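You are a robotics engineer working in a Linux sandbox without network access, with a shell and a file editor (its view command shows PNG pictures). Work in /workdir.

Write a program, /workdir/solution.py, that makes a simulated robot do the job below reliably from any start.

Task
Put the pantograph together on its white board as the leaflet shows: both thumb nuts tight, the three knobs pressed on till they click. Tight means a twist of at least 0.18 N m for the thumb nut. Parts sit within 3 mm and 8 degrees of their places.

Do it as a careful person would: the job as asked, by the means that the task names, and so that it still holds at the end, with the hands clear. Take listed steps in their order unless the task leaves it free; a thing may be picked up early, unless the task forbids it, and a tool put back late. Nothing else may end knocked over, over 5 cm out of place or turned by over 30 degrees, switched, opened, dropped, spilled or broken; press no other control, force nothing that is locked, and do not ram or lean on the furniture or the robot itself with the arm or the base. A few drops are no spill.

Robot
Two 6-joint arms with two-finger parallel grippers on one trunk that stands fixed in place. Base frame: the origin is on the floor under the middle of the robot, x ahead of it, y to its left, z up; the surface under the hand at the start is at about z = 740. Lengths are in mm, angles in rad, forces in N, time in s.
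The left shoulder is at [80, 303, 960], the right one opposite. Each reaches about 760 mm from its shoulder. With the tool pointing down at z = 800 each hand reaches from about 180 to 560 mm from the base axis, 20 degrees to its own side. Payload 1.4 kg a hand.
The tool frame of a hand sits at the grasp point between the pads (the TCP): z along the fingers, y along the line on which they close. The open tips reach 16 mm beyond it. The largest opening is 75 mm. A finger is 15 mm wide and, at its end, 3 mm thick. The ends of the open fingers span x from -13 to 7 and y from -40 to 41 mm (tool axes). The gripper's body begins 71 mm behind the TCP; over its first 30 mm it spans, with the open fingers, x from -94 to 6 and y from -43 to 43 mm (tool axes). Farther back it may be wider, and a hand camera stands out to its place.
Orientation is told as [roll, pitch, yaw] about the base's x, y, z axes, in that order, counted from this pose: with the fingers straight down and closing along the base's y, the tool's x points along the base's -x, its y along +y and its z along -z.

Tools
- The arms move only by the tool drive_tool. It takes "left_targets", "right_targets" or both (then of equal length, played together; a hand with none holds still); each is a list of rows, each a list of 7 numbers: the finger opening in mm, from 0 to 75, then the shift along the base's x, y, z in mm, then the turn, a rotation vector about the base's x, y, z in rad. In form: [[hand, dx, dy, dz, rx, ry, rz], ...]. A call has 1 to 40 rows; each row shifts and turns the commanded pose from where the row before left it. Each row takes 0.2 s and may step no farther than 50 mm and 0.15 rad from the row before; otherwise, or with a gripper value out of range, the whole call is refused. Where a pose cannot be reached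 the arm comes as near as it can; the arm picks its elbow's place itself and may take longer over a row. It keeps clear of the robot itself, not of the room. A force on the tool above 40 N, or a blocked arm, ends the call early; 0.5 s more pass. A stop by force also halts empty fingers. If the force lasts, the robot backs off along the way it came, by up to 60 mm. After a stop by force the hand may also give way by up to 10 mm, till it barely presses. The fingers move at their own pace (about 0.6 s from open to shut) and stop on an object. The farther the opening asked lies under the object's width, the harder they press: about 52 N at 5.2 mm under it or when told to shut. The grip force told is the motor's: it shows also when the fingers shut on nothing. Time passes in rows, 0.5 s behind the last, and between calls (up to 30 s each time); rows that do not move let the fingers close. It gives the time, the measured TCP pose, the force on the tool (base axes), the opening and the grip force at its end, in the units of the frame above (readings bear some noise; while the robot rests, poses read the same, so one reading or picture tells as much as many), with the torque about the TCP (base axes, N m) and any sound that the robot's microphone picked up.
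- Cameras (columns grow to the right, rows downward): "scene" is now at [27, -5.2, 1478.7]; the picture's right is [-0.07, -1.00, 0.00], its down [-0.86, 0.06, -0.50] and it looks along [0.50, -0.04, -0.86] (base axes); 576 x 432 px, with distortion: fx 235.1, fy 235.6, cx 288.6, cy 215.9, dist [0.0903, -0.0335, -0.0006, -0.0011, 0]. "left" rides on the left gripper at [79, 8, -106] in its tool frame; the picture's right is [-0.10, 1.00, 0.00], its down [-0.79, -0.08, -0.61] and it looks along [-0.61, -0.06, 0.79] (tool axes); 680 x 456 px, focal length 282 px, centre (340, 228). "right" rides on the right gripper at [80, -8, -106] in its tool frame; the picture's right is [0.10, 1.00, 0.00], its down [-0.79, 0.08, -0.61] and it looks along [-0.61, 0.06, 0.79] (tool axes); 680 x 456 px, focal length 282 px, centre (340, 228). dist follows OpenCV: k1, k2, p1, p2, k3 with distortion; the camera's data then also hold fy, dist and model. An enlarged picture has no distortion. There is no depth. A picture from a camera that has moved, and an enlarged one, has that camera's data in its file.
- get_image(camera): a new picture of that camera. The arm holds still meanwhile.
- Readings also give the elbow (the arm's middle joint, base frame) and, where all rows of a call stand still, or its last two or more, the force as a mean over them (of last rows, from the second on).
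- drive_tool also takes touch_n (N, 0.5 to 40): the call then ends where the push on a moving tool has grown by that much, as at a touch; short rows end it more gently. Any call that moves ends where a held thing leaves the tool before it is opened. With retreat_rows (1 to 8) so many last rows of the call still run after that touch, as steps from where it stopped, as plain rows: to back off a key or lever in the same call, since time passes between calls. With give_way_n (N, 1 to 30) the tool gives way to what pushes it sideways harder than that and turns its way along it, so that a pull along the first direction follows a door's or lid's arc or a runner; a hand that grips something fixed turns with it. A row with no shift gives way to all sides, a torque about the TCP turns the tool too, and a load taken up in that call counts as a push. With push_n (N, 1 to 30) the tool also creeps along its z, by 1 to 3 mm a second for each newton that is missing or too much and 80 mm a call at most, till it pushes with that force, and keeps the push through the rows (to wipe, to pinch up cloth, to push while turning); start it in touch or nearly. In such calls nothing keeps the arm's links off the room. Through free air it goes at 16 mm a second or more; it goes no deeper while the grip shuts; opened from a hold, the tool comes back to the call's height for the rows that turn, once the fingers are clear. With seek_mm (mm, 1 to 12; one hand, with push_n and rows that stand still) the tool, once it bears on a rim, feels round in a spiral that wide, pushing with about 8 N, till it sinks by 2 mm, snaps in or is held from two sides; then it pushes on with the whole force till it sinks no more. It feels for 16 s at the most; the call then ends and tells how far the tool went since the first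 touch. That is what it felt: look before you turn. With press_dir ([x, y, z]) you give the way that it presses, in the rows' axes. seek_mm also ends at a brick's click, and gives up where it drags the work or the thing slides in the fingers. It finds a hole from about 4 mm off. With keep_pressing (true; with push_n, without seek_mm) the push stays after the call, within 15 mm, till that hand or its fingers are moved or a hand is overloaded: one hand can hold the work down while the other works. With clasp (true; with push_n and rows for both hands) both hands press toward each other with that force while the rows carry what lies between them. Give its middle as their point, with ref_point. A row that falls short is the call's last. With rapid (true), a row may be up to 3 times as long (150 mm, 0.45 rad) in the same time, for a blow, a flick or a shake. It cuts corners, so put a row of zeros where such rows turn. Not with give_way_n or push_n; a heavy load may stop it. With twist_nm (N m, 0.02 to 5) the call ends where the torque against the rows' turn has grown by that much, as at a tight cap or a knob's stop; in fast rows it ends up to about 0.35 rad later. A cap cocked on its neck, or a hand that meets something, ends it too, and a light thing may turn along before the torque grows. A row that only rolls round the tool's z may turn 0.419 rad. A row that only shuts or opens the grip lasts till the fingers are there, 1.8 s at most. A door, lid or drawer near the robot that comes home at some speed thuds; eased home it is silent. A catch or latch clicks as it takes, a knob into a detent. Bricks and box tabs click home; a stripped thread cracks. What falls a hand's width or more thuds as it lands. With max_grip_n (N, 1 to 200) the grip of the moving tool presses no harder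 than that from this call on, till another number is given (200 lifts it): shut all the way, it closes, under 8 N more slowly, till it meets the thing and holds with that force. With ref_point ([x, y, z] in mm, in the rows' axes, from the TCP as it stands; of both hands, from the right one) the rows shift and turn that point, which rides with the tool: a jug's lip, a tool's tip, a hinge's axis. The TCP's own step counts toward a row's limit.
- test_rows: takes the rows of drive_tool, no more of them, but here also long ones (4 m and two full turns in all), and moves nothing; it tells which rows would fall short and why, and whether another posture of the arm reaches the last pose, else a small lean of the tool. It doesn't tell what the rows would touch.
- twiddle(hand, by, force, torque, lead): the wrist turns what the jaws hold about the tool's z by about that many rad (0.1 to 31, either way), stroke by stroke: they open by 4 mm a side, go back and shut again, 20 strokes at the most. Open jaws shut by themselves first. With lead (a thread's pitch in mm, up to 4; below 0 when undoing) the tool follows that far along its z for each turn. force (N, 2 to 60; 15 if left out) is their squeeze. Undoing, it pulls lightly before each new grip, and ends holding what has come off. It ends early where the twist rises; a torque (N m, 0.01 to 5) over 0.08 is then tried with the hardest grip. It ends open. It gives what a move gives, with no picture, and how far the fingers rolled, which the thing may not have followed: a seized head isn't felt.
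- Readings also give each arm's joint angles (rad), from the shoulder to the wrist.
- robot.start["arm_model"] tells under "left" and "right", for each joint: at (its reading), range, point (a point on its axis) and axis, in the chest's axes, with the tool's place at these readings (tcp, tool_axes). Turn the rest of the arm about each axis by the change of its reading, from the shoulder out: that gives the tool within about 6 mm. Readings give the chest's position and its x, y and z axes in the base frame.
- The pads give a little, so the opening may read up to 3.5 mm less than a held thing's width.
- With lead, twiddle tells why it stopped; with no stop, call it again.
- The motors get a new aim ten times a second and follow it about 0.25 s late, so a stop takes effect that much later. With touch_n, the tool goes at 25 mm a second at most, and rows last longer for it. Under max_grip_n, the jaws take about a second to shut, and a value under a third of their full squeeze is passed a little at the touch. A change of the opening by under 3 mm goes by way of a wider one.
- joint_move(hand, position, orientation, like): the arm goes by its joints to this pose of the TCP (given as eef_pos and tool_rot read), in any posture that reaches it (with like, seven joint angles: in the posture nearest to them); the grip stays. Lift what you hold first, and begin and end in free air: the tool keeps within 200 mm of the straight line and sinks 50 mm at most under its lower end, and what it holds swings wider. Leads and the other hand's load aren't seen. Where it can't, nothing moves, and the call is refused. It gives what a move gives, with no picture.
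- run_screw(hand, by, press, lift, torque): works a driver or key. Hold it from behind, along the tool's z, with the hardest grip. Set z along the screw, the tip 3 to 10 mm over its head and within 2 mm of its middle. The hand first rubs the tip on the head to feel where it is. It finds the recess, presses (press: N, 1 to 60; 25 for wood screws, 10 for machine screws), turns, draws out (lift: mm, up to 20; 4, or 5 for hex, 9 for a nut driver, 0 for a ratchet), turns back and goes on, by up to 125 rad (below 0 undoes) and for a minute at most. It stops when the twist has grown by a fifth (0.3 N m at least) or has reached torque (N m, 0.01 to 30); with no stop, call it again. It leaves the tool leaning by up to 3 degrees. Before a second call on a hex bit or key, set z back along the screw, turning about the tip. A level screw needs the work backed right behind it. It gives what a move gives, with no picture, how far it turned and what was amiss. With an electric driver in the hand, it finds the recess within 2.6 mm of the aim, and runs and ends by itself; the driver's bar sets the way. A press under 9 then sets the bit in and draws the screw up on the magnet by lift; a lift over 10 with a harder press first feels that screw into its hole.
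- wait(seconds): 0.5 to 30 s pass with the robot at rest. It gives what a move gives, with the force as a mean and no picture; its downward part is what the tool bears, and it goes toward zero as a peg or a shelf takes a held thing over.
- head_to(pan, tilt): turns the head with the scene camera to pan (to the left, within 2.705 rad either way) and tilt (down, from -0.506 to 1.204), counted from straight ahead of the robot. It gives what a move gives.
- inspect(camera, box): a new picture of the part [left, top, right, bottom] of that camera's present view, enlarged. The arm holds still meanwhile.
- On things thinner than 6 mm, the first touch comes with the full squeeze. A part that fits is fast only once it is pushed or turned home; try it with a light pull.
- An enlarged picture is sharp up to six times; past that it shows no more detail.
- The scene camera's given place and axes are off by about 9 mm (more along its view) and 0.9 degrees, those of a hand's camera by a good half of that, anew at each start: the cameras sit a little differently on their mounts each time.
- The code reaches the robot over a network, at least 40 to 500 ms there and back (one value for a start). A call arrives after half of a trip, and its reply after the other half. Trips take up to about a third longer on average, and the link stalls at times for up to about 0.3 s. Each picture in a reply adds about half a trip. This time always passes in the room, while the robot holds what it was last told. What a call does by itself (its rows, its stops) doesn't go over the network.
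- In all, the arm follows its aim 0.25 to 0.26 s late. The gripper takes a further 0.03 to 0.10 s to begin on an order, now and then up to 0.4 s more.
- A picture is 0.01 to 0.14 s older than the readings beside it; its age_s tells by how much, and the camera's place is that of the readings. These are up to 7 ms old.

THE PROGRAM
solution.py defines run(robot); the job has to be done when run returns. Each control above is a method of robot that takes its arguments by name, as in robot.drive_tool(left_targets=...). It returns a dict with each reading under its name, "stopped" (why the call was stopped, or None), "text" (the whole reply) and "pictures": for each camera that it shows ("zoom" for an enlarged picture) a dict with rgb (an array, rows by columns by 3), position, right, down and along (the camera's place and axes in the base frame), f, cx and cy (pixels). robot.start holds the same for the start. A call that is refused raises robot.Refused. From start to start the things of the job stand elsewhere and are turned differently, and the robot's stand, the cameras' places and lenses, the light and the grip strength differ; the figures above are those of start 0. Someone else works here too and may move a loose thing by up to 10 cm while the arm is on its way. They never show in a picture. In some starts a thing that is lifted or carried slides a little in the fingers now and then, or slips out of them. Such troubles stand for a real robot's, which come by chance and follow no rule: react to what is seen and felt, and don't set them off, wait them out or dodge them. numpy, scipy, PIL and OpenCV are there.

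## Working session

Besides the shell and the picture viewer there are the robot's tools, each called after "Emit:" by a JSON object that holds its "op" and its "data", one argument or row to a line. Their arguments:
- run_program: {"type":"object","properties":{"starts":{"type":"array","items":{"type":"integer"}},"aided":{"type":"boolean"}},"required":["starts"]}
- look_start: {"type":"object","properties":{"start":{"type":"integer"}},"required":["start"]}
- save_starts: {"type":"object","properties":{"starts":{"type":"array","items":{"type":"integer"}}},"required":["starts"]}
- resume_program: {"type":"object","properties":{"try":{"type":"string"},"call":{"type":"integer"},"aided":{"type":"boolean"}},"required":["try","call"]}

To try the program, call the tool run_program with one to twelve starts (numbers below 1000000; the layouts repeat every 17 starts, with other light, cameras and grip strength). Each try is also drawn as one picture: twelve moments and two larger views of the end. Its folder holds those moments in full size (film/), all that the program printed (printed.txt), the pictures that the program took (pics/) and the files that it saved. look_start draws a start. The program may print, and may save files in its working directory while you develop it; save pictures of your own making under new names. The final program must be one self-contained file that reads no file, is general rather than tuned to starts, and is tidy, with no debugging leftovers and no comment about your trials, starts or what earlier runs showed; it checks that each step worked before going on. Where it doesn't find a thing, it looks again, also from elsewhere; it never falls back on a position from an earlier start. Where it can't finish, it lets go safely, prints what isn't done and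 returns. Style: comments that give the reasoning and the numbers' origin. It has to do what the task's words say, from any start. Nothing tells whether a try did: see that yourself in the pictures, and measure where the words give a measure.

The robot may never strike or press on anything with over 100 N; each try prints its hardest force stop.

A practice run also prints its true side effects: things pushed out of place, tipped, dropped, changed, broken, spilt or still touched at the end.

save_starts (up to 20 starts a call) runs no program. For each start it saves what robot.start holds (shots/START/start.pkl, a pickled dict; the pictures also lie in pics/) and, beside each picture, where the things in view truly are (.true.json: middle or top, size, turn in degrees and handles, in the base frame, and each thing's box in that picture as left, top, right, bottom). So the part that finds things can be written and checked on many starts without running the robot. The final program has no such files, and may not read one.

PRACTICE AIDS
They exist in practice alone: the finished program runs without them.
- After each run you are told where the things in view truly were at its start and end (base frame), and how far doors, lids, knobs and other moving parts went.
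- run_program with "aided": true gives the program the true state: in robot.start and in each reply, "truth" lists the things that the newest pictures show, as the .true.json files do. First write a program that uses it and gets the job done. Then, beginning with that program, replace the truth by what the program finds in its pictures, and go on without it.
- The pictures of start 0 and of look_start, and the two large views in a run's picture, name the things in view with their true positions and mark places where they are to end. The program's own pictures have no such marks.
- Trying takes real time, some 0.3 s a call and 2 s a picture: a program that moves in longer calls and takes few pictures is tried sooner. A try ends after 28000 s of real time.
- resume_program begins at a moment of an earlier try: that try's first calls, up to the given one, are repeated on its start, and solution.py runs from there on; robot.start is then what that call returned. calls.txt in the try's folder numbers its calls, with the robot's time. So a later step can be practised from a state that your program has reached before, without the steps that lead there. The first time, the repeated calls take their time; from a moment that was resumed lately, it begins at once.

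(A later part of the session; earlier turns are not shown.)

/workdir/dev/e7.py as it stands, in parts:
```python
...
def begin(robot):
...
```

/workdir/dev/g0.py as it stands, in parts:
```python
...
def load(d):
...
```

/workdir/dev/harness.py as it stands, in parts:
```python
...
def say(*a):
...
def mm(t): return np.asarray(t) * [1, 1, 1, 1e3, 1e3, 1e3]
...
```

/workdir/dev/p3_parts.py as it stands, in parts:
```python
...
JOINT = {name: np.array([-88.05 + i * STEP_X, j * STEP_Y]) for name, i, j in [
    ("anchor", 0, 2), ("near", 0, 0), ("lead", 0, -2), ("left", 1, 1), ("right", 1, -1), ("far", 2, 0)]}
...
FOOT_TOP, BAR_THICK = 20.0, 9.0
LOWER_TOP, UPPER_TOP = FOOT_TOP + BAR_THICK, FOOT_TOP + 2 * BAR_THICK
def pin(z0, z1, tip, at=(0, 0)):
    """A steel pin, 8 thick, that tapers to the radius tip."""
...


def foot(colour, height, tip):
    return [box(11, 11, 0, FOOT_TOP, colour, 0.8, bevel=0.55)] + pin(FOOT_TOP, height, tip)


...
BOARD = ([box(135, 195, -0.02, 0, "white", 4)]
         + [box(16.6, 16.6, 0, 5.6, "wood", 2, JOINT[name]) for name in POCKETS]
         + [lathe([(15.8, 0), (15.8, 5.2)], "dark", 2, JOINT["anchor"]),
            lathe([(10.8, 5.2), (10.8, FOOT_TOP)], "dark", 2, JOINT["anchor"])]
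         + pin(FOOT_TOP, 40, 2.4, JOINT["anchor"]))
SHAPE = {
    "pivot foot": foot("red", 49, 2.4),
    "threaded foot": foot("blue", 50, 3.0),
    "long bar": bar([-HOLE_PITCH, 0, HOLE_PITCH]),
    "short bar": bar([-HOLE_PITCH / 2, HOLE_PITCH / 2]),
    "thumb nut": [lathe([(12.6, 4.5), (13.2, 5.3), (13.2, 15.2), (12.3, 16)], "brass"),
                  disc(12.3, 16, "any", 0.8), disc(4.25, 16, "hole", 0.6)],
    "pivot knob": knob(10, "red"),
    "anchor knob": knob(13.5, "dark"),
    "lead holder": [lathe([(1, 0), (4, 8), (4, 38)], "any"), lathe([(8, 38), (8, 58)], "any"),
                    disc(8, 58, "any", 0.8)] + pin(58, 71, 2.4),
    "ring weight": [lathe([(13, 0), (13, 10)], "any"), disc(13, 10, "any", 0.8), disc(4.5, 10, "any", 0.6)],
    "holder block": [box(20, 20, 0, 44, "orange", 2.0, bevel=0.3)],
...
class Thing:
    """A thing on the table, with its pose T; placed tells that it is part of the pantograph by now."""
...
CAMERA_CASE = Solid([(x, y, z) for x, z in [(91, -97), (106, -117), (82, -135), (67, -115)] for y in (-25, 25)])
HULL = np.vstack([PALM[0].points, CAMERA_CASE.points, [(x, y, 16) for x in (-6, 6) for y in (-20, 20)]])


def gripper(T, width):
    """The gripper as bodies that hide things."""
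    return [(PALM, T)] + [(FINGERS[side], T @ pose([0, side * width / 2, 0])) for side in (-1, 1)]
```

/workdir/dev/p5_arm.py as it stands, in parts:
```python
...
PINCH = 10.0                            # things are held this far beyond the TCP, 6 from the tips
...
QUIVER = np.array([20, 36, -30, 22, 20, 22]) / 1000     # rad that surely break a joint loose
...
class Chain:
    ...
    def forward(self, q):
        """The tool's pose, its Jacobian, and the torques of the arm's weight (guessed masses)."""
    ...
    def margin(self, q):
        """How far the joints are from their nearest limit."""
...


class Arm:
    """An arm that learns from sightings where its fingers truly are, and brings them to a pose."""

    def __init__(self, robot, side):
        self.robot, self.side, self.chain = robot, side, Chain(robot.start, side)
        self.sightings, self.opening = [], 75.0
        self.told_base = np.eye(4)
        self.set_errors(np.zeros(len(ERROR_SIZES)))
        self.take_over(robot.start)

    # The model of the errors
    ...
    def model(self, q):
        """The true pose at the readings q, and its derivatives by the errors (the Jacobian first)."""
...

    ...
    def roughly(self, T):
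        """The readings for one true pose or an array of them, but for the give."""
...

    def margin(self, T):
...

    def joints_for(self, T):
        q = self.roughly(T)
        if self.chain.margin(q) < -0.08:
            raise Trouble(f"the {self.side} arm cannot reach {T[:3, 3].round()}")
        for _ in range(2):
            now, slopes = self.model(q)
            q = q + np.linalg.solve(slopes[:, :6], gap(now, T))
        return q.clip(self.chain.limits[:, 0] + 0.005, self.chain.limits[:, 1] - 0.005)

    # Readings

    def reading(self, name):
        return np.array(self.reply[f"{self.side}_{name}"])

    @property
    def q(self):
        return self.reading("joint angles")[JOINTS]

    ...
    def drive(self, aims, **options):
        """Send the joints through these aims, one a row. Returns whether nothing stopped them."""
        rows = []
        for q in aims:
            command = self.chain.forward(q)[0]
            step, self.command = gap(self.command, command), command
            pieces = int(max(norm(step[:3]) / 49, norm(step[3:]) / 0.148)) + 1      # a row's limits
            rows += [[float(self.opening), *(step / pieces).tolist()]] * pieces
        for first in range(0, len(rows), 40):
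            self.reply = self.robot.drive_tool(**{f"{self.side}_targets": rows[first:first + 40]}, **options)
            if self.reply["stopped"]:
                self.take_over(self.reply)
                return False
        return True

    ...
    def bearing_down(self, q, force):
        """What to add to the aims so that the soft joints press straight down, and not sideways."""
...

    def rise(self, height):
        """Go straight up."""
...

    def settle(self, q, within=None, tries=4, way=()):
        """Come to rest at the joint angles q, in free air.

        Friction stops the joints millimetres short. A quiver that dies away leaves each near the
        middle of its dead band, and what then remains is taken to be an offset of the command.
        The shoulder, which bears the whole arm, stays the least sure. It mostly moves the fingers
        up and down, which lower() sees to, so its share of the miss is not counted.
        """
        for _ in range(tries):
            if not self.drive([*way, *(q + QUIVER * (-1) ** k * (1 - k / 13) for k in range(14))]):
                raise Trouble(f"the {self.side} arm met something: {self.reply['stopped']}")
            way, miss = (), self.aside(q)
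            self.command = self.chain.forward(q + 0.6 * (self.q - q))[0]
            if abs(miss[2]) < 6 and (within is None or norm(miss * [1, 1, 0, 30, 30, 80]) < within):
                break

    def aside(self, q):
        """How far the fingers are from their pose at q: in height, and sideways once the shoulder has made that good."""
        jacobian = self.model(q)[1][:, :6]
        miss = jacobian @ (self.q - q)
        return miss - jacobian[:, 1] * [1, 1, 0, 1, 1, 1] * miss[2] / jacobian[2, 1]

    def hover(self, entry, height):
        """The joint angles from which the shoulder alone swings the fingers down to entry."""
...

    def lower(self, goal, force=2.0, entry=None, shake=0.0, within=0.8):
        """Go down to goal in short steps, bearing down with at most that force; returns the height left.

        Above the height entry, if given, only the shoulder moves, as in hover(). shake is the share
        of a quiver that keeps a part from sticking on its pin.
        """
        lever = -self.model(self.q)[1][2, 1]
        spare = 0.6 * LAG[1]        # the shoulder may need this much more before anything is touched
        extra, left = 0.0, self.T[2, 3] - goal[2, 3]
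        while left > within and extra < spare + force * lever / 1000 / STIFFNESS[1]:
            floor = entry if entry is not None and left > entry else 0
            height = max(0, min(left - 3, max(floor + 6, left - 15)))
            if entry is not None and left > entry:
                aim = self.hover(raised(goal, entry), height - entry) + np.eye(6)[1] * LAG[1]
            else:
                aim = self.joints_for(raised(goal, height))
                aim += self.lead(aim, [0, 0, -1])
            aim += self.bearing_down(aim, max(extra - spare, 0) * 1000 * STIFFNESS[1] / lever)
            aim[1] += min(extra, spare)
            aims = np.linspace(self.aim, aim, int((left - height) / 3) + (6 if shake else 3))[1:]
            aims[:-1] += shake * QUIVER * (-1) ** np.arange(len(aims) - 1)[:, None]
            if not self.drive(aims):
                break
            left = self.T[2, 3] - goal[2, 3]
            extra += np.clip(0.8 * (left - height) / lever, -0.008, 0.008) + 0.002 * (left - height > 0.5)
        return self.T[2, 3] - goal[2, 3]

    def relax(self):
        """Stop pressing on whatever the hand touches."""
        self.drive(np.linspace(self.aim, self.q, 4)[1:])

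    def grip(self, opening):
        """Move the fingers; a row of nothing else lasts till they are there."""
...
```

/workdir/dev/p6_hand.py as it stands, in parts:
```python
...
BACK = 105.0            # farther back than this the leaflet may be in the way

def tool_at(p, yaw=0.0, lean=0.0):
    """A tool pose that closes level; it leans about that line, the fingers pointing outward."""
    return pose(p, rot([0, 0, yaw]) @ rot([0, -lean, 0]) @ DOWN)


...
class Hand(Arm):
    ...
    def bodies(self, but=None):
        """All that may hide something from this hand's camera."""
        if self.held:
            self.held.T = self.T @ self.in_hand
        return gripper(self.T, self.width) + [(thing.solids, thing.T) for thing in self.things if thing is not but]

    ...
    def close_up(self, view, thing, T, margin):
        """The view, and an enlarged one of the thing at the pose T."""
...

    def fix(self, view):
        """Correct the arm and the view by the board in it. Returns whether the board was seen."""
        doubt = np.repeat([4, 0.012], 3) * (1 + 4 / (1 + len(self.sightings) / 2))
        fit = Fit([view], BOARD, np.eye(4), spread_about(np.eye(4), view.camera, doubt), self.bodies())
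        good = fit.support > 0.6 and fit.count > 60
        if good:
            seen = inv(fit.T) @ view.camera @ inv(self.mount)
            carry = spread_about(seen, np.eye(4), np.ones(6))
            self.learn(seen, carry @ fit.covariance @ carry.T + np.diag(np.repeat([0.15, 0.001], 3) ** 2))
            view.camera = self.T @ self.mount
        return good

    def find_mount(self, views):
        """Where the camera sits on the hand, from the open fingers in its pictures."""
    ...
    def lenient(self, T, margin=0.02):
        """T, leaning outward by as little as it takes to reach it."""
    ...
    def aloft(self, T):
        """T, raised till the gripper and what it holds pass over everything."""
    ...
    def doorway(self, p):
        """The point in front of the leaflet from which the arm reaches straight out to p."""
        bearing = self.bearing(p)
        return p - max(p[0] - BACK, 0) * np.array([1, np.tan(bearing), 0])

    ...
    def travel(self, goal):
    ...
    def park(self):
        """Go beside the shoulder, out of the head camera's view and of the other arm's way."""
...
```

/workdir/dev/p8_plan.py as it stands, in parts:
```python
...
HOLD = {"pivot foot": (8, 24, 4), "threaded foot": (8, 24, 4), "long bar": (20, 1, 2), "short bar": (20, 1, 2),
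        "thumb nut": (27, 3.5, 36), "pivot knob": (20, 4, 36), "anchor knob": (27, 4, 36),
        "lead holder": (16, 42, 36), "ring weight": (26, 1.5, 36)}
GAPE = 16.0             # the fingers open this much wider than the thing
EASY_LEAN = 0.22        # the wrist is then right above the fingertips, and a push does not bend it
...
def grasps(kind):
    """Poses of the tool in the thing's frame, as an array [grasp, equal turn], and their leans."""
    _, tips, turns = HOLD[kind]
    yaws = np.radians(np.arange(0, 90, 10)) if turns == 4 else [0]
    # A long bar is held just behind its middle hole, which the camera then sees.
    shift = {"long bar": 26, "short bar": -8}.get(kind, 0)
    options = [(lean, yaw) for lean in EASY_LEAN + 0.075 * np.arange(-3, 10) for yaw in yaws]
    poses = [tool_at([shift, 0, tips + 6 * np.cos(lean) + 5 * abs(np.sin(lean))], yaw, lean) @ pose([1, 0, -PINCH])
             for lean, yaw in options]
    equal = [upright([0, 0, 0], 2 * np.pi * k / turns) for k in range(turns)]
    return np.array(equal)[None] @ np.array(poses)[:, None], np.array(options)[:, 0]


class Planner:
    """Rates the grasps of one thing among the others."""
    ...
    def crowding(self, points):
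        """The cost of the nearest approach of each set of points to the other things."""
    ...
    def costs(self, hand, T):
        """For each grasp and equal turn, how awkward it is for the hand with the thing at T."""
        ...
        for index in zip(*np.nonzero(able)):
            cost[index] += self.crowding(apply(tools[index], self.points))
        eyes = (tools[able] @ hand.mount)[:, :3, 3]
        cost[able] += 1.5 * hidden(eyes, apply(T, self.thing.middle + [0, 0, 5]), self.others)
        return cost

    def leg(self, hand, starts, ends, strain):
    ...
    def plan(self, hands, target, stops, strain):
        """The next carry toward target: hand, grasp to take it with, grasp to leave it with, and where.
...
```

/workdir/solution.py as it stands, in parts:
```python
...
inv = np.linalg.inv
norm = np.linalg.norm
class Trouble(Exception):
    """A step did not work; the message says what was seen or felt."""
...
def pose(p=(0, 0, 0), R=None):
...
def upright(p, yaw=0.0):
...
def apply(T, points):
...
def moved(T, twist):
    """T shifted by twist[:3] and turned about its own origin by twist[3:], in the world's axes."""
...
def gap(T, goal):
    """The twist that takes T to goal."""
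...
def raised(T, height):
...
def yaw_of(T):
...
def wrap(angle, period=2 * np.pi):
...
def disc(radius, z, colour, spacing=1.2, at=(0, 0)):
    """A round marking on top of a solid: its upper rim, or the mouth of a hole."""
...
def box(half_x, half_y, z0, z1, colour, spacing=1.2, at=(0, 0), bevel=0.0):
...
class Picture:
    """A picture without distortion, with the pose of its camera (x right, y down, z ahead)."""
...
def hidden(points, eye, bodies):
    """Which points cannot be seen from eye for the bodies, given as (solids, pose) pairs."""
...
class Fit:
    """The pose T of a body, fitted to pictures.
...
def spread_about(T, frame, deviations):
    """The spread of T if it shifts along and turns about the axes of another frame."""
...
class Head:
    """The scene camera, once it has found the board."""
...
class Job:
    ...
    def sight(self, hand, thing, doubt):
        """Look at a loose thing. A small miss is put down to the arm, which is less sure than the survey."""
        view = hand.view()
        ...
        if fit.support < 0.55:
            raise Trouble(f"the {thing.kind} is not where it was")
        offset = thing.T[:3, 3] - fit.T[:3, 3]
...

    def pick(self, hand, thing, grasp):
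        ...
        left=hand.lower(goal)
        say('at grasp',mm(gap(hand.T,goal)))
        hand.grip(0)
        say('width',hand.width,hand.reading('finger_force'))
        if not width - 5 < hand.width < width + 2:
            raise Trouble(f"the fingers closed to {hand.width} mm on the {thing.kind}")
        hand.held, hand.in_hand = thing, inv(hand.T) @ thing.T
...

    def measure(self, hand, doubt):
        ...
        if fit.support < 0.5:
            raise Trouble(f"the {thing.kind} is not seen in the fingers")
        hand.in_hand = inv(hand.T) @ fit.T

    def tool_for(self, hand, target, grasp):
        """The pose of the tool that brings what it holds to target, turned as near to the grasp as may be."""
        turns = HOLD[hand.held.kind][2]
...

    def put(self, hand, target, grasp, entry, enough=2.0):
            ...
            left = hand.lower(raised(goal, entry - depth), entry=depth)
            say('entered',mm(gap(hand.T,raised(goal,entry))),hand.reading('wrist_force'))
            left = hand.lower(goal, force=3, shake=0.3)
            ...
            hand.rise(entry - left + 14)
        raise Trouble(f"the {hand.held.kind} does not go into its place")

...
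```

View /tmp/m1.png

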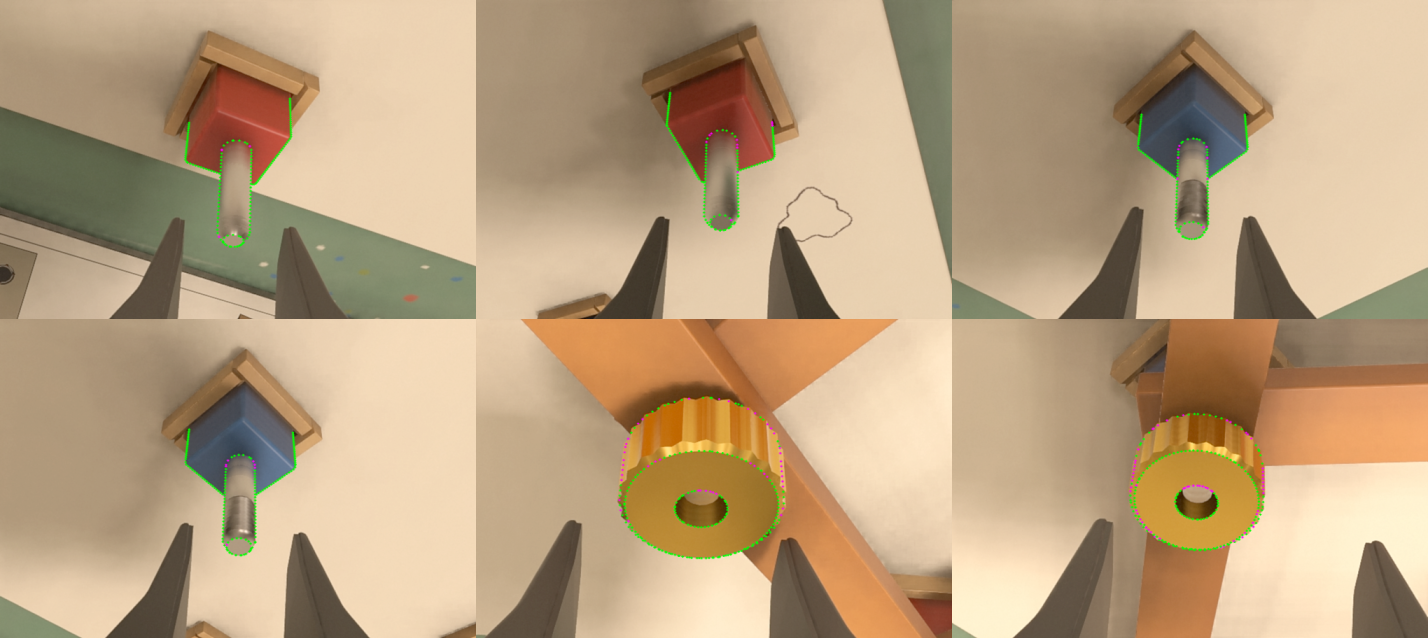

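```bash
cd /workdir/dev; cat > ed.py <<'E'
def sub(f,a,b,n=1):
    s=open(f).read(); assert s.count(a)>=1,(f,a); assert n==0 or s.count(a)==n,(f,a,s.count(a)); open(f,'w').write(s.replace(a,b))
def between(f,a,b,new):
    s=open(f).read(); i=s.index(a); j=s.index(b,i+1) if b else len(s); open(f,'w').write(s[:i]+new+s[j:])
E
cat > a.py <<'E'
from ed import *
sub('p3_parts.py','bevel=0.55','bevel=0.9')
sub('p3_parts.py','''[(12.6, 4.5), (13.2, 5.3), (13.2, 15.2), (12.3, 16)], "brass"),
                  disc(12.3, 16, "any", 0.8), disc(4.25, 16''','''[(12.9, 4.2), (13.45, 5), (13.45, 15.2), (12.55, 16)], "brass"),
                  disc(12.55, 16, "any", 0.8), disc(4.33, 16''')
sub('p3_parts.py','''def gripper(T, width):''','''# The robot stops its gripper 11 mm short of the plate that bears the arms, and of their pedestals.
# These are the plate (base frame) and the corners of the gripper that count, as test_rows tells them.
PLATE = [box(158.5, 430, 796, 854, None)]
SKIN = np.vstack([np.linspace(a, b, 8) * (1, side, 1) for side in (-1, 1) for a, b in [
    ((-98, 57, -52), (3, 58, -56)), ((3, 58, -56), (2, 40, -5)), ((2, 40, -5), (2, 38, 13)),
    ((3, 12, -72), (55, 12, -77)), ((55, 12, -77), (97, 17, -123))]])


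def gripper(T, width):''')
sub('p3_parts.py','for y in (-20, 20)]])\n\n\n# The robot','for y in (-20, 20)]])\n# The robot')
sub('p5_arm.py','''

class Arm:''','''
    def room(self, q):
        """How much nearer the robot would let the gripper come to its own body."""
        points = apply(self.forward(q)[0], SKIN)
        plate = norm(points - points.clip(PLATE[0].points.min(0), PLATE[0].points.max(0)), axis=1)
        pedestal = norm(points - np.minimum(self.points[0], points + [np.inf, np.inf, 0]), axis=1) - 39
        return min(plate.min(), pedestal.min(), norm(points - self.points[1], axis=1).min() - 44) - 11


class Arm:''')
between('p5_arm.py','    def joints_for','    # Readings','''    def joints_for(self, T):
        """The readings for a true pose, which is moved ahead if it lies too near the robot's body."""
        q = self.roughly(T)
        while self.chain.room(q) < 6:
            T = pose([3, 0, 0]) @ T
            q = self.roughly(T)
        if self.chain.margin(q) < -0.08:
            raise Trouble(f"the {self.side} arm cannot reach {T[:3, 3].round()}")
        for _ in range(2):
            now, slopes = self.model(q)
            q = q + np.linalg.solve(slopes[:, :6], gap(now, T))
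        return q.clip(self.chain.limits[:, 0] + 0.005, self.chain.limits[:, 1] - 0.005)

''')
sub('p5_arm.py','''            if self.reply["stopped"]:
''','''            self.clicks += "click" in self.reply["text"]
            if self.reply["stopped"] or "out of reach" in self.reply["text"]:
''')
sub('p5_arm.py','self.sightings, self.opening = [], 75.0','self.sightings, self.opening, self.clicks = [], 75.0, 0')
sub('p5_arm.py','''            self.command = self.chain.forward(q + 0.6 * (self.q - q))[0]
''','''            self.trim(q)
''')
sub('p5_arm.py','''    def aside(self''','''    def trim(self, q):
        """Put most of what the joints miss of their aim q down to an offset of the command."""
        self.command = self.chain.forward(q + 0.6 * (self.q - q))[0]

    def aside(self''')
sub('p5_arm.py',', entry=None, shake=0.0, within',', entry=None, within')
sub('p5_arm.py',''' shake is the share
        of a quiver that keeps a part from sticking on its pin.''','')
sub('p5_arm.py','''            aims = np.linspace(self.aim, aim, int((left - height) / 3) + (6 if shake else 3))[1:]
            aims[:-1] += shake * QUIVER * (-1) ** np.arange(len(aims) - 1)[:, None]
            if not self.drive(aims):''','''            if not self.drive(np.linspace(self.aim, aim, int((left - height) / 3) + 3)[1:]):''')
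sub('p5_arm.py','''    def relax(self''','''    def wiggle(self, radius, yaw):
        """Keep pressing, and go round in a spiral out to that radius and back, turning to and fro."""
        s = np.linspace(0, 1, 29)[1:]
        size, angle = np.sin(np.pi * s) ** 0.7 * (s < 1), 8 * np.pi * s
        twists = size * [radius * np.cos(angle), radius * np.sin(angle), 0 * s, 0 * s, 0 * s, yaw * np.sin(1.4 * angle)]
        self.drive(self.aim + np.linalg.solve(self.model(self.q)[1][:, :6], twists).T)

    def relax(self''')
sub('p5_arm.py','np.sin(np.pi * s) ** 0.7 * (s < 1)','abs(np.sin(np.pi * s)) ** 0.7')
sub('p6_hand.py','''        return gripper(self.T, self.width) + [(thing.solids, thing.T) for thing in self.things if thing is not but]''',
'''        bodies = [(thing.solids, thing.T) for thing in self.things if thing is not but] + [(PLATE, self.base)]
        return bodies + gripper(self.T, self.width) + [(BOARD, np.eye(4))] * (but is not None)''')
sub('p6_hand.py','''    def fix(self, view):
        """Correct the arm and the view by the board in it. Returns whether the board was seen."""''','''    def fix(self, view, free=True):
        """Correct the arm and the view by the board in it. Only a free arm teaches anything lasting."""''')
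sub('p6_hand.py','''            view.camera = self.T @ self.mount
        return good''','''            view.camera = self.T @ self.mount
            if not free:
                self.sightings.pop()
        return good''')
sub('p6_hand.py','''        """The point in front of the leaflet from which the arm reaches straight out to p."""
        bearing = self.bearing(p)
        return p - max(p[0] - BACK, 0) * np.array([1, np.tan(bearing), 0])''','''        """The point clear of the leaflet and of the robot's body from which the arm goes straight to p."""
        p = p - max(p[0] - BACK, 0) * np.array([1, np.tan(self.bearing(p)), 0])
        return np.r_[max(p[0], self.base[0, 3] + FRONT), p[1:]]''')
sub('p6_hand.py','''

def tool_at''','''FRONT = 250.0           # nearer than this to the robot's axis its own body may be

def tool_at''')
sub('p6_hand.py','wayFRONT','way\nFRONT') if 'wayFRONT' in open('p6_hand.py').read() else 0
sub('p6_hand.py','may be\n\ndef','may be\n\n\ndef')
sub('p8_plan.py','np.arange(-3, 10)','np.arange(-7, 10)')
sub('p8_plan.py','''            cost[index] += self.crowding(apply(tools[index], self.points))
''','''            cost[index] += self.crowding(apply(tools[index], self.points))
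            if T[0, 3] - hand.base[0, 3] < FRONT + 100:
                room = hand.chain.room(q[index])
                cost[index] += 15 / room - 0.3 * min(1, 50 / room) if room > 7 else np.inf
''')
E
python3 a.py; sed -n 1,12p p6_hand.py
cat > p9_job.py <<'E'
# ---------------------------------------------------------------------------------------------
# The job
# ---------------------------------------------------------------------------------------------

THREAD_PITCH = 1.25     # the posts are M8
TIGHT = 0.42            # N m: the 0.18 that is asked, and the wrist's friction, which shows in the reading, twice


class Step:
    """One part of the leaflet: its joints, its height there, and the height at which it meets them.

    Left to itself it slides down to slack above its place.
    """

    def __init__(self, kind, joints, z, meets, slack=0.0):
        self.kind, self.joints, self.entry, self.slack = kind, joints.split(), meets - z, slack
        first, last = JOINT[self.joints[0]], JOINT[self.joints[-1]]
        self.T = upright([*(first + last) / 2, z], np.arctan2(*(last - first)[::-1]))
        self.name = f"{kind} ({', '.join(self.joints)})"


STEPS = [Step("pivot foot", "far", 0, 5.6), Step("pivot foot", "near", 0, 5.6),
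         Step("threaded foot", "left", 0, 5.6), Step("threaded foot", "right", 0, 5.6),
         Step("long bar", "anchor left far", FOOT_TOP, 49.5), Step("short bar", "near right", FOOT_TOP, 49.5),
         Step("short bar", "near left", LOWER_TOP, 49.5), Step("long bar", "lead right far", LOWER_TOP, 49.5),
         Step("thumb nut", "left", UPPER_TOP, 50, 7.5), Step("thumb nut", "right", UPPER_TOP, 50, 7.5),
         Step("anchor knob", "anchor", LOWER_TOP, 40, 6), Step("pivot knob", "far", UPPER_TOP, 49, 6),
         Step("pivot knob", "near", UPPER_TOP, 49, 6),
         Step("lead holder", "lead", 0, UPPER_TOP), Step("ring weight", "lead", 58, 71)]


class Job:
    def __init__(self, robot):
        self.robot, self.things, self.seats = robot, [], {}
        self.hands = [Hand(robot, side, self.things) for side in ("left", "right")]

    def sight(self, hand, thing, doubt):
        """Look at a loose thing. A small miss is put down to the arm, which is less sure than the survey."""
        view = hand.view()
        turn = 0 if HOLD[thing.kind][2] == 36 else 0.02 * doubt if "foot" in thing.kind else 0.005 * doubt
        fit = Fit(hand.close_up(view, thing, thing.T, 3 * doubt), thing.solids, thing.T, [doubt, doubt, 0.6 * doubt, 0.004, 0.004, turn], hand.bodies(thing))
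        say('sight',thing.kind,round(fit.support,2),fit.count,mm(gap(thing.T,fit.T)),fit.doubt[:3])
        if fit.support < 0.55:
            raise Trouble(f"the {thing.kind} is not where it was")
        offset = thing.T[:3, 3] - fit.T[:3, 3]
        hand.drift += offset
        thing.T = moved(thing.T, np.r_[np.zeros(5), gap(thing.T, fit.T)[5]])

    def pick(self, hand, thing, grasp):
        width, tips, _ = HOLD[thing.kind]
        hand.opening = width + GAPE
        look = hand.lenient(hand.aloft(thing.T @ grasp @ pose([0, 0, -40])))
        while hidden(thing.T[None, :3, 3], (look @ hand.mount)[:3, 3], [(PLATE, pose([10, 0, 0]) @ hand.base)]):
            look = pose([10, 0, 0]) @ look
        hand.travel(look)
        self.sight(hand, thing, 6)
        clear = thing.points[:, 2].max() - tips + 12
        hand.shift(hand.joints_for(raised(thing.T @ grasp, clear)), 1.5)
        if not hidden(thing.T[None, :3, 3], (hand.T @ hand.mount)[:3, 3], [(PLATE, pose([10, 0, 0]) @ hand.base)]):
            self.sight(hand, thing, 2)
        goal = thing.T @ grasp
        if norm(hand.aside(hand.joints_for(raised(goal, clear)))[:2]) > 2.5:
            hand.shift(hand.joints_for(raised(goal, clear)), 1.5)
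        left=hand.lower(goal)
        say('at grasp',mm(gap(hand.T,goal)))
        hand.grip(0)
        say('width',hand.width,hand.reading('finger_force'))
        if not width - 5 < hand.width < width + 2:
            raise Trouble(f"the fingers closed to {hand.width} mm on the {thing.kind}")
        hand.held, hand.in_hand = thing, inv(hand.T) @ thing.T
        hand.in_hand[1, 3] = 0
        hand.rise(45 if thing.kind == "lead holder" else 20)

    def measure(self, hand, doubt, free=True):
        thing, view = hand.held, hand.view()
        ok=hand.fix(view, free)
        T = hand.T @ hand.in_hand
        spread = spread_about(T, hand.T @ pose([0, 0, PINCH]), doubt * np.array([1, 0.4, 1, 0.01, 0.02, 0.005]))
        if "foot" in thing.kind:
            spread = np.c_[spread, np.r_[0, 0, 0, T[:3, 2] * 0.05 * doubt]]
        pictures = hand.close_up(view, thing, T, 16)
        fit = Fit(pictures, thing.solids, T, spread, hand.bodies(thing))
        say('measure',ok,round(fit.support,2),fit.count,mm(gap(hand.in_hand,inv(hand.T)@fit.T)),mm(fit.doubt),hand.width)
        if fit.support < 0.5:
            raise Trouble(f"the {thing.kind} is not seen in the fingers")
        hand.in_hand = inv(hand.T) @ fit.T
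        return pictures

    def tool_for(self, hand, target, grasp):
        """The pose of the tool that brings what it holds to target, turned as near to the grasp as may be."""
        turns = HOLD[hand.held.kind][2]
        off = yaw_of(grasp @ hand.in_hand)
        return target @ upright([0, 0, 0], off - (0 if turns == 36 else wrap(off, 2 * np.pi / turns))) @ inv(hand.in_hand)

    def target(self, hand, step, pictures):
        """The step's place, moved to where its pins or its hole are seen: the feet have play in their pockets."""
        points, shifts = [], []
        for joint in step.joints:
            point = np.r_[JOINT[joint], step.T[2, 3] + step.entry]
            if joint in self.seats:
                seat, home = self.seats[joint]
                fit = Fit(pictures, seat.solids, seat.T, [0.7, 0.7, 0.2, 0.004, 0.004, 0.5 / seat.points[:, 0].max()], hand.bodies(seat))
                if fit.support > 0.5:
                    seat.T = fit.T
                shifts.append(apply(seat.T @ inv(home), point) - point)
                say('  seat',joint,round(fit.support,2),fit.count,shifts[-1],fit.doubt[:3])
            elif joint == "anchor":
                shifts.append(np.zeros(3))
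            points += [point][:len(shifts) - len(points)]
        if not points:
            return step.T
        arms = points - np.mean(points, 0)
        yaw = np.cross(arms, shifts)[:, 2].sum() / ((arms ** 2).sum() + 1)
        shift = np.mean(shifts, 0) + np.cross([0, 0, yaw], step.T[:3, 3] - np.mean(points, 0))
        return moved(step.T, np.r_[shift[:2], 0, 0, 0, yaw])

    def put(self, hand, step, grasp):
        hand.travel(hand.model(hand.hover(raised(self.tool_for(hand, step.T, grasp), step.entry), 19))[0])
        for attempt in range(5):
            for look in range(4):
                goal = self.tool_for(hand, self.target(hand, step, self.measure(hand, 1.5)), grasp)
                above = hand.hover(raised(goal, step.entry), 11)
                say('aside',mm(hand.aside(above)))
                if look and norm(hand.aside(above)[:2]) < 0.7 + 0.2 * look:
                    break
                hand.shift(above, 0.7)
            left = hand.lower(raised(goal, step.entry - 5), entry=5)
            say('entered',mm(gap(raised(goal,step.entry),hand.T)),hand.reading('wrist_force'))
            for radius in (3, 5, None):
                left = hand.lower(raised(goal, step.slack - 1), force=3)
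                say('down',mm(gap(goal,hand.T)),hand.reading('wrist_force'))
                self.measure(hand, 1.0, False)
                miss = gap(step.T, hand.T @ hand.in_hand)
                say('sits',mm(miss))
                if miss[2] < step.slack + 2:
                    return
                if radius:
                    hand.wiggle(radius, 0.006 * radius)
            hand.relax()
            hand.rise(step.entry - miss[2] + 19)
        raise Trouble(f"the {hand.held.kind} does not go into its place")

    def release(self, hand):
        thing = hand.held
        thing.T, hand.held = hand.T @ hand.in_hand, None
        hand.relax()
        hand.grip(HOLD[thing.kind][0] + GAPE)
        hand.rise(30)

    def check(self, hand, thing, target):
        view = hand.view()
        hand.fix(view)
        fit = Fit(hand.close_up(view, thing, target, 8), thing.solids, target, [1.5, 1.5, 2, 0.02, 0.02, 0.03], hand.bodies(thing))
        say('check',thing.kind,round(fit.support,2),fit.count,mm(gap(target,fit.T)),mm(fit.doubt))
        thing.T = target
        return fit

    def fetch(self, step, strain=1.0):
        kind, target = step.kind, step.T
        thing = min((t for t in self.things if t.kind == kind and not t.placed), key=lambda t: norm(t.centre - target[:3, 3]))
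        stops = [upright([x, y, 0]) for x, y in [(6, 0), (-100, -75), (-100, 70), (-50, -160), (60, -140), (60, 140)]]
        if "bar" in kind:
            stops = [upright([6 - 0.77 * s, 0.64 * s, LOWER_TOP], yaw_of(target)) for s in (0, 13, 26)]
        while True:
            hand, first, last, place = Planner(thing, self.things).plan(self.hands, target, stops, strain)
            say('PLAN',kind,hand.side,thing.T[:3,3],place[:3,3],round(np.arcsin((first[:3,2]@np.cross(first[:3,1],[0,0,1]))),2),hand.roughly(thing.T@first)[[2,5]],hand.roughly(place@last)[[2,5]])
            self.make_way(hand)
            self.pick(hand, thing, first)
            if place is target:
                self.put(hand, step, last)
                return hand, thing
            hand.travel(raised(self.tool_for(hand, place, last), 14))
            self.measure(hand, 1.5)
            hand.shift(hand.joints_for(raised(self.tool_for(hand, place, last), 11)))
            hand.lower(raised(self.tool_for(hand, place, last), -1))
            self.release(hand)
            self.check(hand, thing, place)
            stops = []

    def make_way(self, hand):
        for other in self.hands:
            if other is not hand:
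                other.park()

    def press(self, hand, step):
        """Push the knob in the fingers down, ever harder, till it clicks."""
        q, clicks = hand.q, hand.clicks
        for force in range(6, 40, 3):
            hand.drive(np.linspace(hand.aim, q + hand.bearing_down(q, force), 3)[1:])
            say('press',force,mm(gap(step.T,hand.T@hand.in_hand))[:5],hand.reading('wrist_force'),hand.clicks)
            if hand.clicks > clicks or hand.reply['stopped']:
                break
        hand.drive(np.linspace(hand.aim, hand.q, 8)[1:])

    def sweep(self, hand, nut, grasp):
        """The widest range of yaws, from the first to the last, through which the hand can turn the nut."""
        yaws = hand.bearing(nut.T[:3, 3]) + np.linspace(1.75, -1.75, 26)
        tools = np.array([upright(nut.T[:3, 3], yaw) @ grasp for yaw in yaws])
        planner = Planner(nut, self.things)
        able = (hand.margin(tools) > 0.12) & (hand.roughly(tools)[:, 2] > 0.65)
        able &= planner.crowding(planner.points @ tools[:, :3, :3].swapaxes(1, 2) + tools[:, None, :3, 3]) < np.inf
        runs = np.split(np.arange(len(yaws)), np.flatnonzero(np.diff(able)) + 1)
        return yaws[max(runs, key=lambda run: able[run].sum())] if able.any() else []

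    def stroke(self, hand, nut, grasp, yaws, force=0.0, **options):
        aims = [hand.joints_for(upright(nut.T[:3, 3], yaw) @ grasp) for yaw in yaws]
        return hand.drive([aim + hand.bearing_down(aim, force) for aim in aims], **options)

    def tighten(self, nut, step):
        options = [(len(self.sweep(hand, nut, grasp)) - 12 * abs(lean - EASY_LEAN) + 2 * (not hand.parked), hand, grasp)
                   for hand in self.hands for (grasp, *_), lean in zip(*grasps(nut.kind)) if 0.2 < lean < 0.55]
        _, hand, grasp = max(options, key=operator.itemgetter(0))
        yaws = self.sweep(hand, nut, grasp)
        say('TIGHTEN',hand.side,np.arccos(-grasp[2,2]),len(yaws))
        self.make_way(hand)
        hand.opening = HOLD[nut.kind][0] + GAPE
        hand.travel(raised(upright(nut.T[:3, 3], yaws[0]) @ grasp, 25))
        for count in range(40):
            if count % 3 == 0:
                nut.T = upright(self.check(hand, nut, nut.T).T[:3, 3])
            goal = upright(nut.T[:3, 3], yaws[0]) @ grasp
            if count == 0:
                hand.shift(hand.joints_for(raised(goal, 20)), 1.5)
            hand.lower(goal, within=1.5)
            say('grip at',mm(gap(goal,hand.T)),'nut z',nut.T[2,3]-step.T[2,3])
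            hand.grip(0)
            lift = hand.aim - hand.joints_for(goal)
            hand.command = hand.chain.forward(hand.aim - lift * [0, 1, 0, 0, 0, 0])[0]
            free = self.stroke(hand, nut, grasp, yaws[1:], twist_nm=0.2)
            yaw = yaws[0] - (yaws[0] + 0.5 - yaw_of(hand.T @ inv(grasp))) % (2 * np.pi) + 0.5
            nut.T = raised(nut.T, THREAD_PITCH * (yaw - yaws[0]) / (2 * np.pi))
            say('stroke',count,free,round(yaw-yaws[0],2),mm(gap(upright(nut.T[:3, 3], yaw) @ grasp,hand.T)),hand.reading('moment')*100,hand.reading('wrist_force'),hand.width)
            while not free and yaw > yaws[-1] - 0.1:
                yaw -= 0.06
                self.stroke(hand, nut, grasp, [yaw + 0.03, yaw])
                say('  twist',round(yaw-yaws[0],2),hand.reading('moment')*100,(hand.q-hand.aim)*1e3)
                if hand.reading("moment")[2] > TIGHT:
                    hand.relax()
                    hand.grip(HOLD[nut.kind][0] + GAPE)
                    hand.rise(30)
                    return hand
            hand.grip(HOLD[nut.kind][0] + GAPE)
            self.stroke(hand, nut, grasp, yaws[::-1])
            hand.trim(hand.aim)
        raise Trouble("the nut does not get tight")

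    def do(self, step):
        hand, thing = self.fetch(step, 3 if "knob" in step.kind else 1)
        if "knob" in step.kind:
            self.press(hand, step)
        self.release(hand)
        if "nut" in step.kind:
            thing.T = upright(thing.T[:3, 3])
            hand = self.tighten(thing, step)
        self.check(hand, thing, step.T)
        thing.placed = True
        for joint in step.joints:
            if "foot" in step.kind or joint == "lead":
                self.seats[joint] = thing, step.T

E
cat > ck.py <<'E'
def save(job,i):
    st=dict(i=i,n=NCALL[0],things=[(t.kind,t.T,t.placed) for t in job.things],hands=[{k:v for k,v in h.__dict__.items() if k not in('robot','things','chain','held')} for h in job.hands],view=job.head.view.__dict__,base=job.head.base,start=job.start0)
    pickle.dump(st,open(f'state{i}.pkl','wb')); say('STATE',i)
def restore(robot,f):
    st=pickle.load(open(f,'rb')); robot.start=st['start']; job=Job(robot); job.start0=st['start']; NCALL[0]=st['n']
    for k,T,p in st['things']: job.things.append(Thing(k,T)); job.things[-1].placed=p
    for h,d in zip(job.hands,st['hands']): h.__dict__.update(d)
    for s in STEPS[:st['i']]:
        t=min((t for t in job.things if t.kind==s.kind),key=lambda t:norm(gap(t.T,s.T)[:3]))
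        for j in s.joints:
            if 'foot' in s.kind or j=='lead': job.seats[j]=t,s.T
    job.head=Head.__new__(Head); job.head.robot=robot; job.head.base=job.hands[0].told_base; job.head.view=Picture.__new__(Picture); job.head.view.__dict__.update(st['view'])
    return job,st['i']
E
sed -n '/^def begin/,/^def run/p' e7.py | sed '$d' > e10.py; cat >> e10.py <<'E'
def run(robot):
    job,i0=restore(robot,RESUME) if RESUME else begin(robot)
    for i in ORDER or range(i0,len(STEPS)):
        save(job,i); job.do(STEPS[i])
    for h in job.hands: h.park()
    save(job,len(STEPS))
RESUME='/workdir/runs/011_start0/state8.pkl'; ORDER=[10,11,12,13,14,8]
E
cat p[1-9]_*.py ck.py e10.py harness.py > ../solution.py; python3 -c "import ast;ast.parse(open('../solution.py').read())"
```

```text
# ---------------------------------------------------------------------------------------------
# A hand with its camera
# ---------------------------------------------------------------------------------------------

SAFE = 82.0             # 10 mm above the tallest thing, the lead holder in its bar
BACK = 105.0            # farther back than this the leaflet may be in the way
FRONT = 250.0           # nearer than this to the robot's axis its own body may be


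def tool_at(p, yaw=0.0, lean=0.0):
    """A tool pose that closes level; it leans about that line, the fingers pointing outward."""
    return pose(p, rot([0, 0, yaw]) @ rot([0, -lean, 0]) @ DOWN)
```

Emit:
{"op": "resume_program", "data": {
  "try": "011_start0",
  "call": 355,
  "aided": true
}}

```text
start 0: the program ran to its end; ended at 895 s after 145 calls; force stops 0; side effects: none; picture: runs/015_start0/film.png
truly, at the start (base frame, mm): threaded foot middle [333.0, -417.0, 765.0], turned -76.0 degrees; threaded foot middle [484.0, -352.0, 765.0], turned 39.0 degrees; pivot foot middle [342.0, -471.0, 765.0], turned 64.0 degrees; pivot foot middle [449.0, -406.0, 765.0], turned 64.0 degrees; long bar middle [509.0, 238.0, 756.0], turned 10.0 degrees; short bar middle [500.0, 289.0, 756.0], turned 10.0 degrees; long bar middle [492.0, 340.0, 756.0], turned 10.0 degrees; short bar middle [483.0, 392.0, 756.0], turned 10.0 degrees; lead holder middle [574.0, -387.0, 782.0], turned -99.0 degrees; ring weight middle [302.0, -356.0, 745.0], turned 57.0 degrees; thumb nut middle [681.0, -420.0, 748.0], turned 154.0 degrees; thumb nut middle [410.0, -461.0, 748.0], turned 54.0 degrees; pivot knob middle [292.0, -287.0, 749.0], turned -11.0 degrees; pivot knob middle [401.0, -357.0, 749.0], turned 10.0 degrees; anchor knob middle [393.0, -406.0, 749.0], turned -72.0 degrees; bar rest middle [496.0, 315.0, 746.0], turned -80.0 degrees
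truly, at the end (base frame, mm): long bar middle [453.0, 17.0, 779.0], turned -40.0 degrees; short bar middle [405.0, -99.0, 778.0], turned -40.0 degrees; long bar middle [452.0, -138.0, 787.0], turned -141.0 degrees; short bar middle [406.0, -22.0, 788.0], turned 40.0 degrees; lead holder middle [574.0, -387.0, 782.0], turned -99.0 degrees; ring weight middle [302.0, -356.0, 745.0], turned 57.0 degrees; thumb nut middle [681.0, -420.0, 748.0], turned 154.0 degrees; thumb nut middle [410.0, -461.0, 748.0], turned 54.0 degrees; pivot knob middle [359.0, -61.0, 801.0], turned -39.0 degrees; pivot knob middle [547.0, -60.0, 801.0], turned 50.0 degrees; anchor knob middle [359.0, 95.0, 792.0], turned -10.0 degrees; holder block middle [574.0, -387.0, 762.0], turned -99.0 degrees; brass collar middle [367.0, 620.0, 744.0], turned 63.0 degrees; top handle middle [477.0, 610.0, 773.0], turned 90.0 degrees; short spacer middle [417.0, 700.0, 744.0], turned -73.0 degrees; pantograph board middle [447.0, -60.0, 767.0], turned -90.0 degrees
irst)
    ~~~~~~~~~^^^^^^^^^^^^^^^^^^^^
  File "solution.py", line 1148, in pick
    self.sight(hand, thing, 6)
    ~~~~~~~~~~^^^^^^^^^^^^^^^^
  File "solution.py", line 1136, in sight
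    raise Trouble(f"the {thing.kind} is not where it was")
<run_path>.Trouble: the lead holder is not where it was
```

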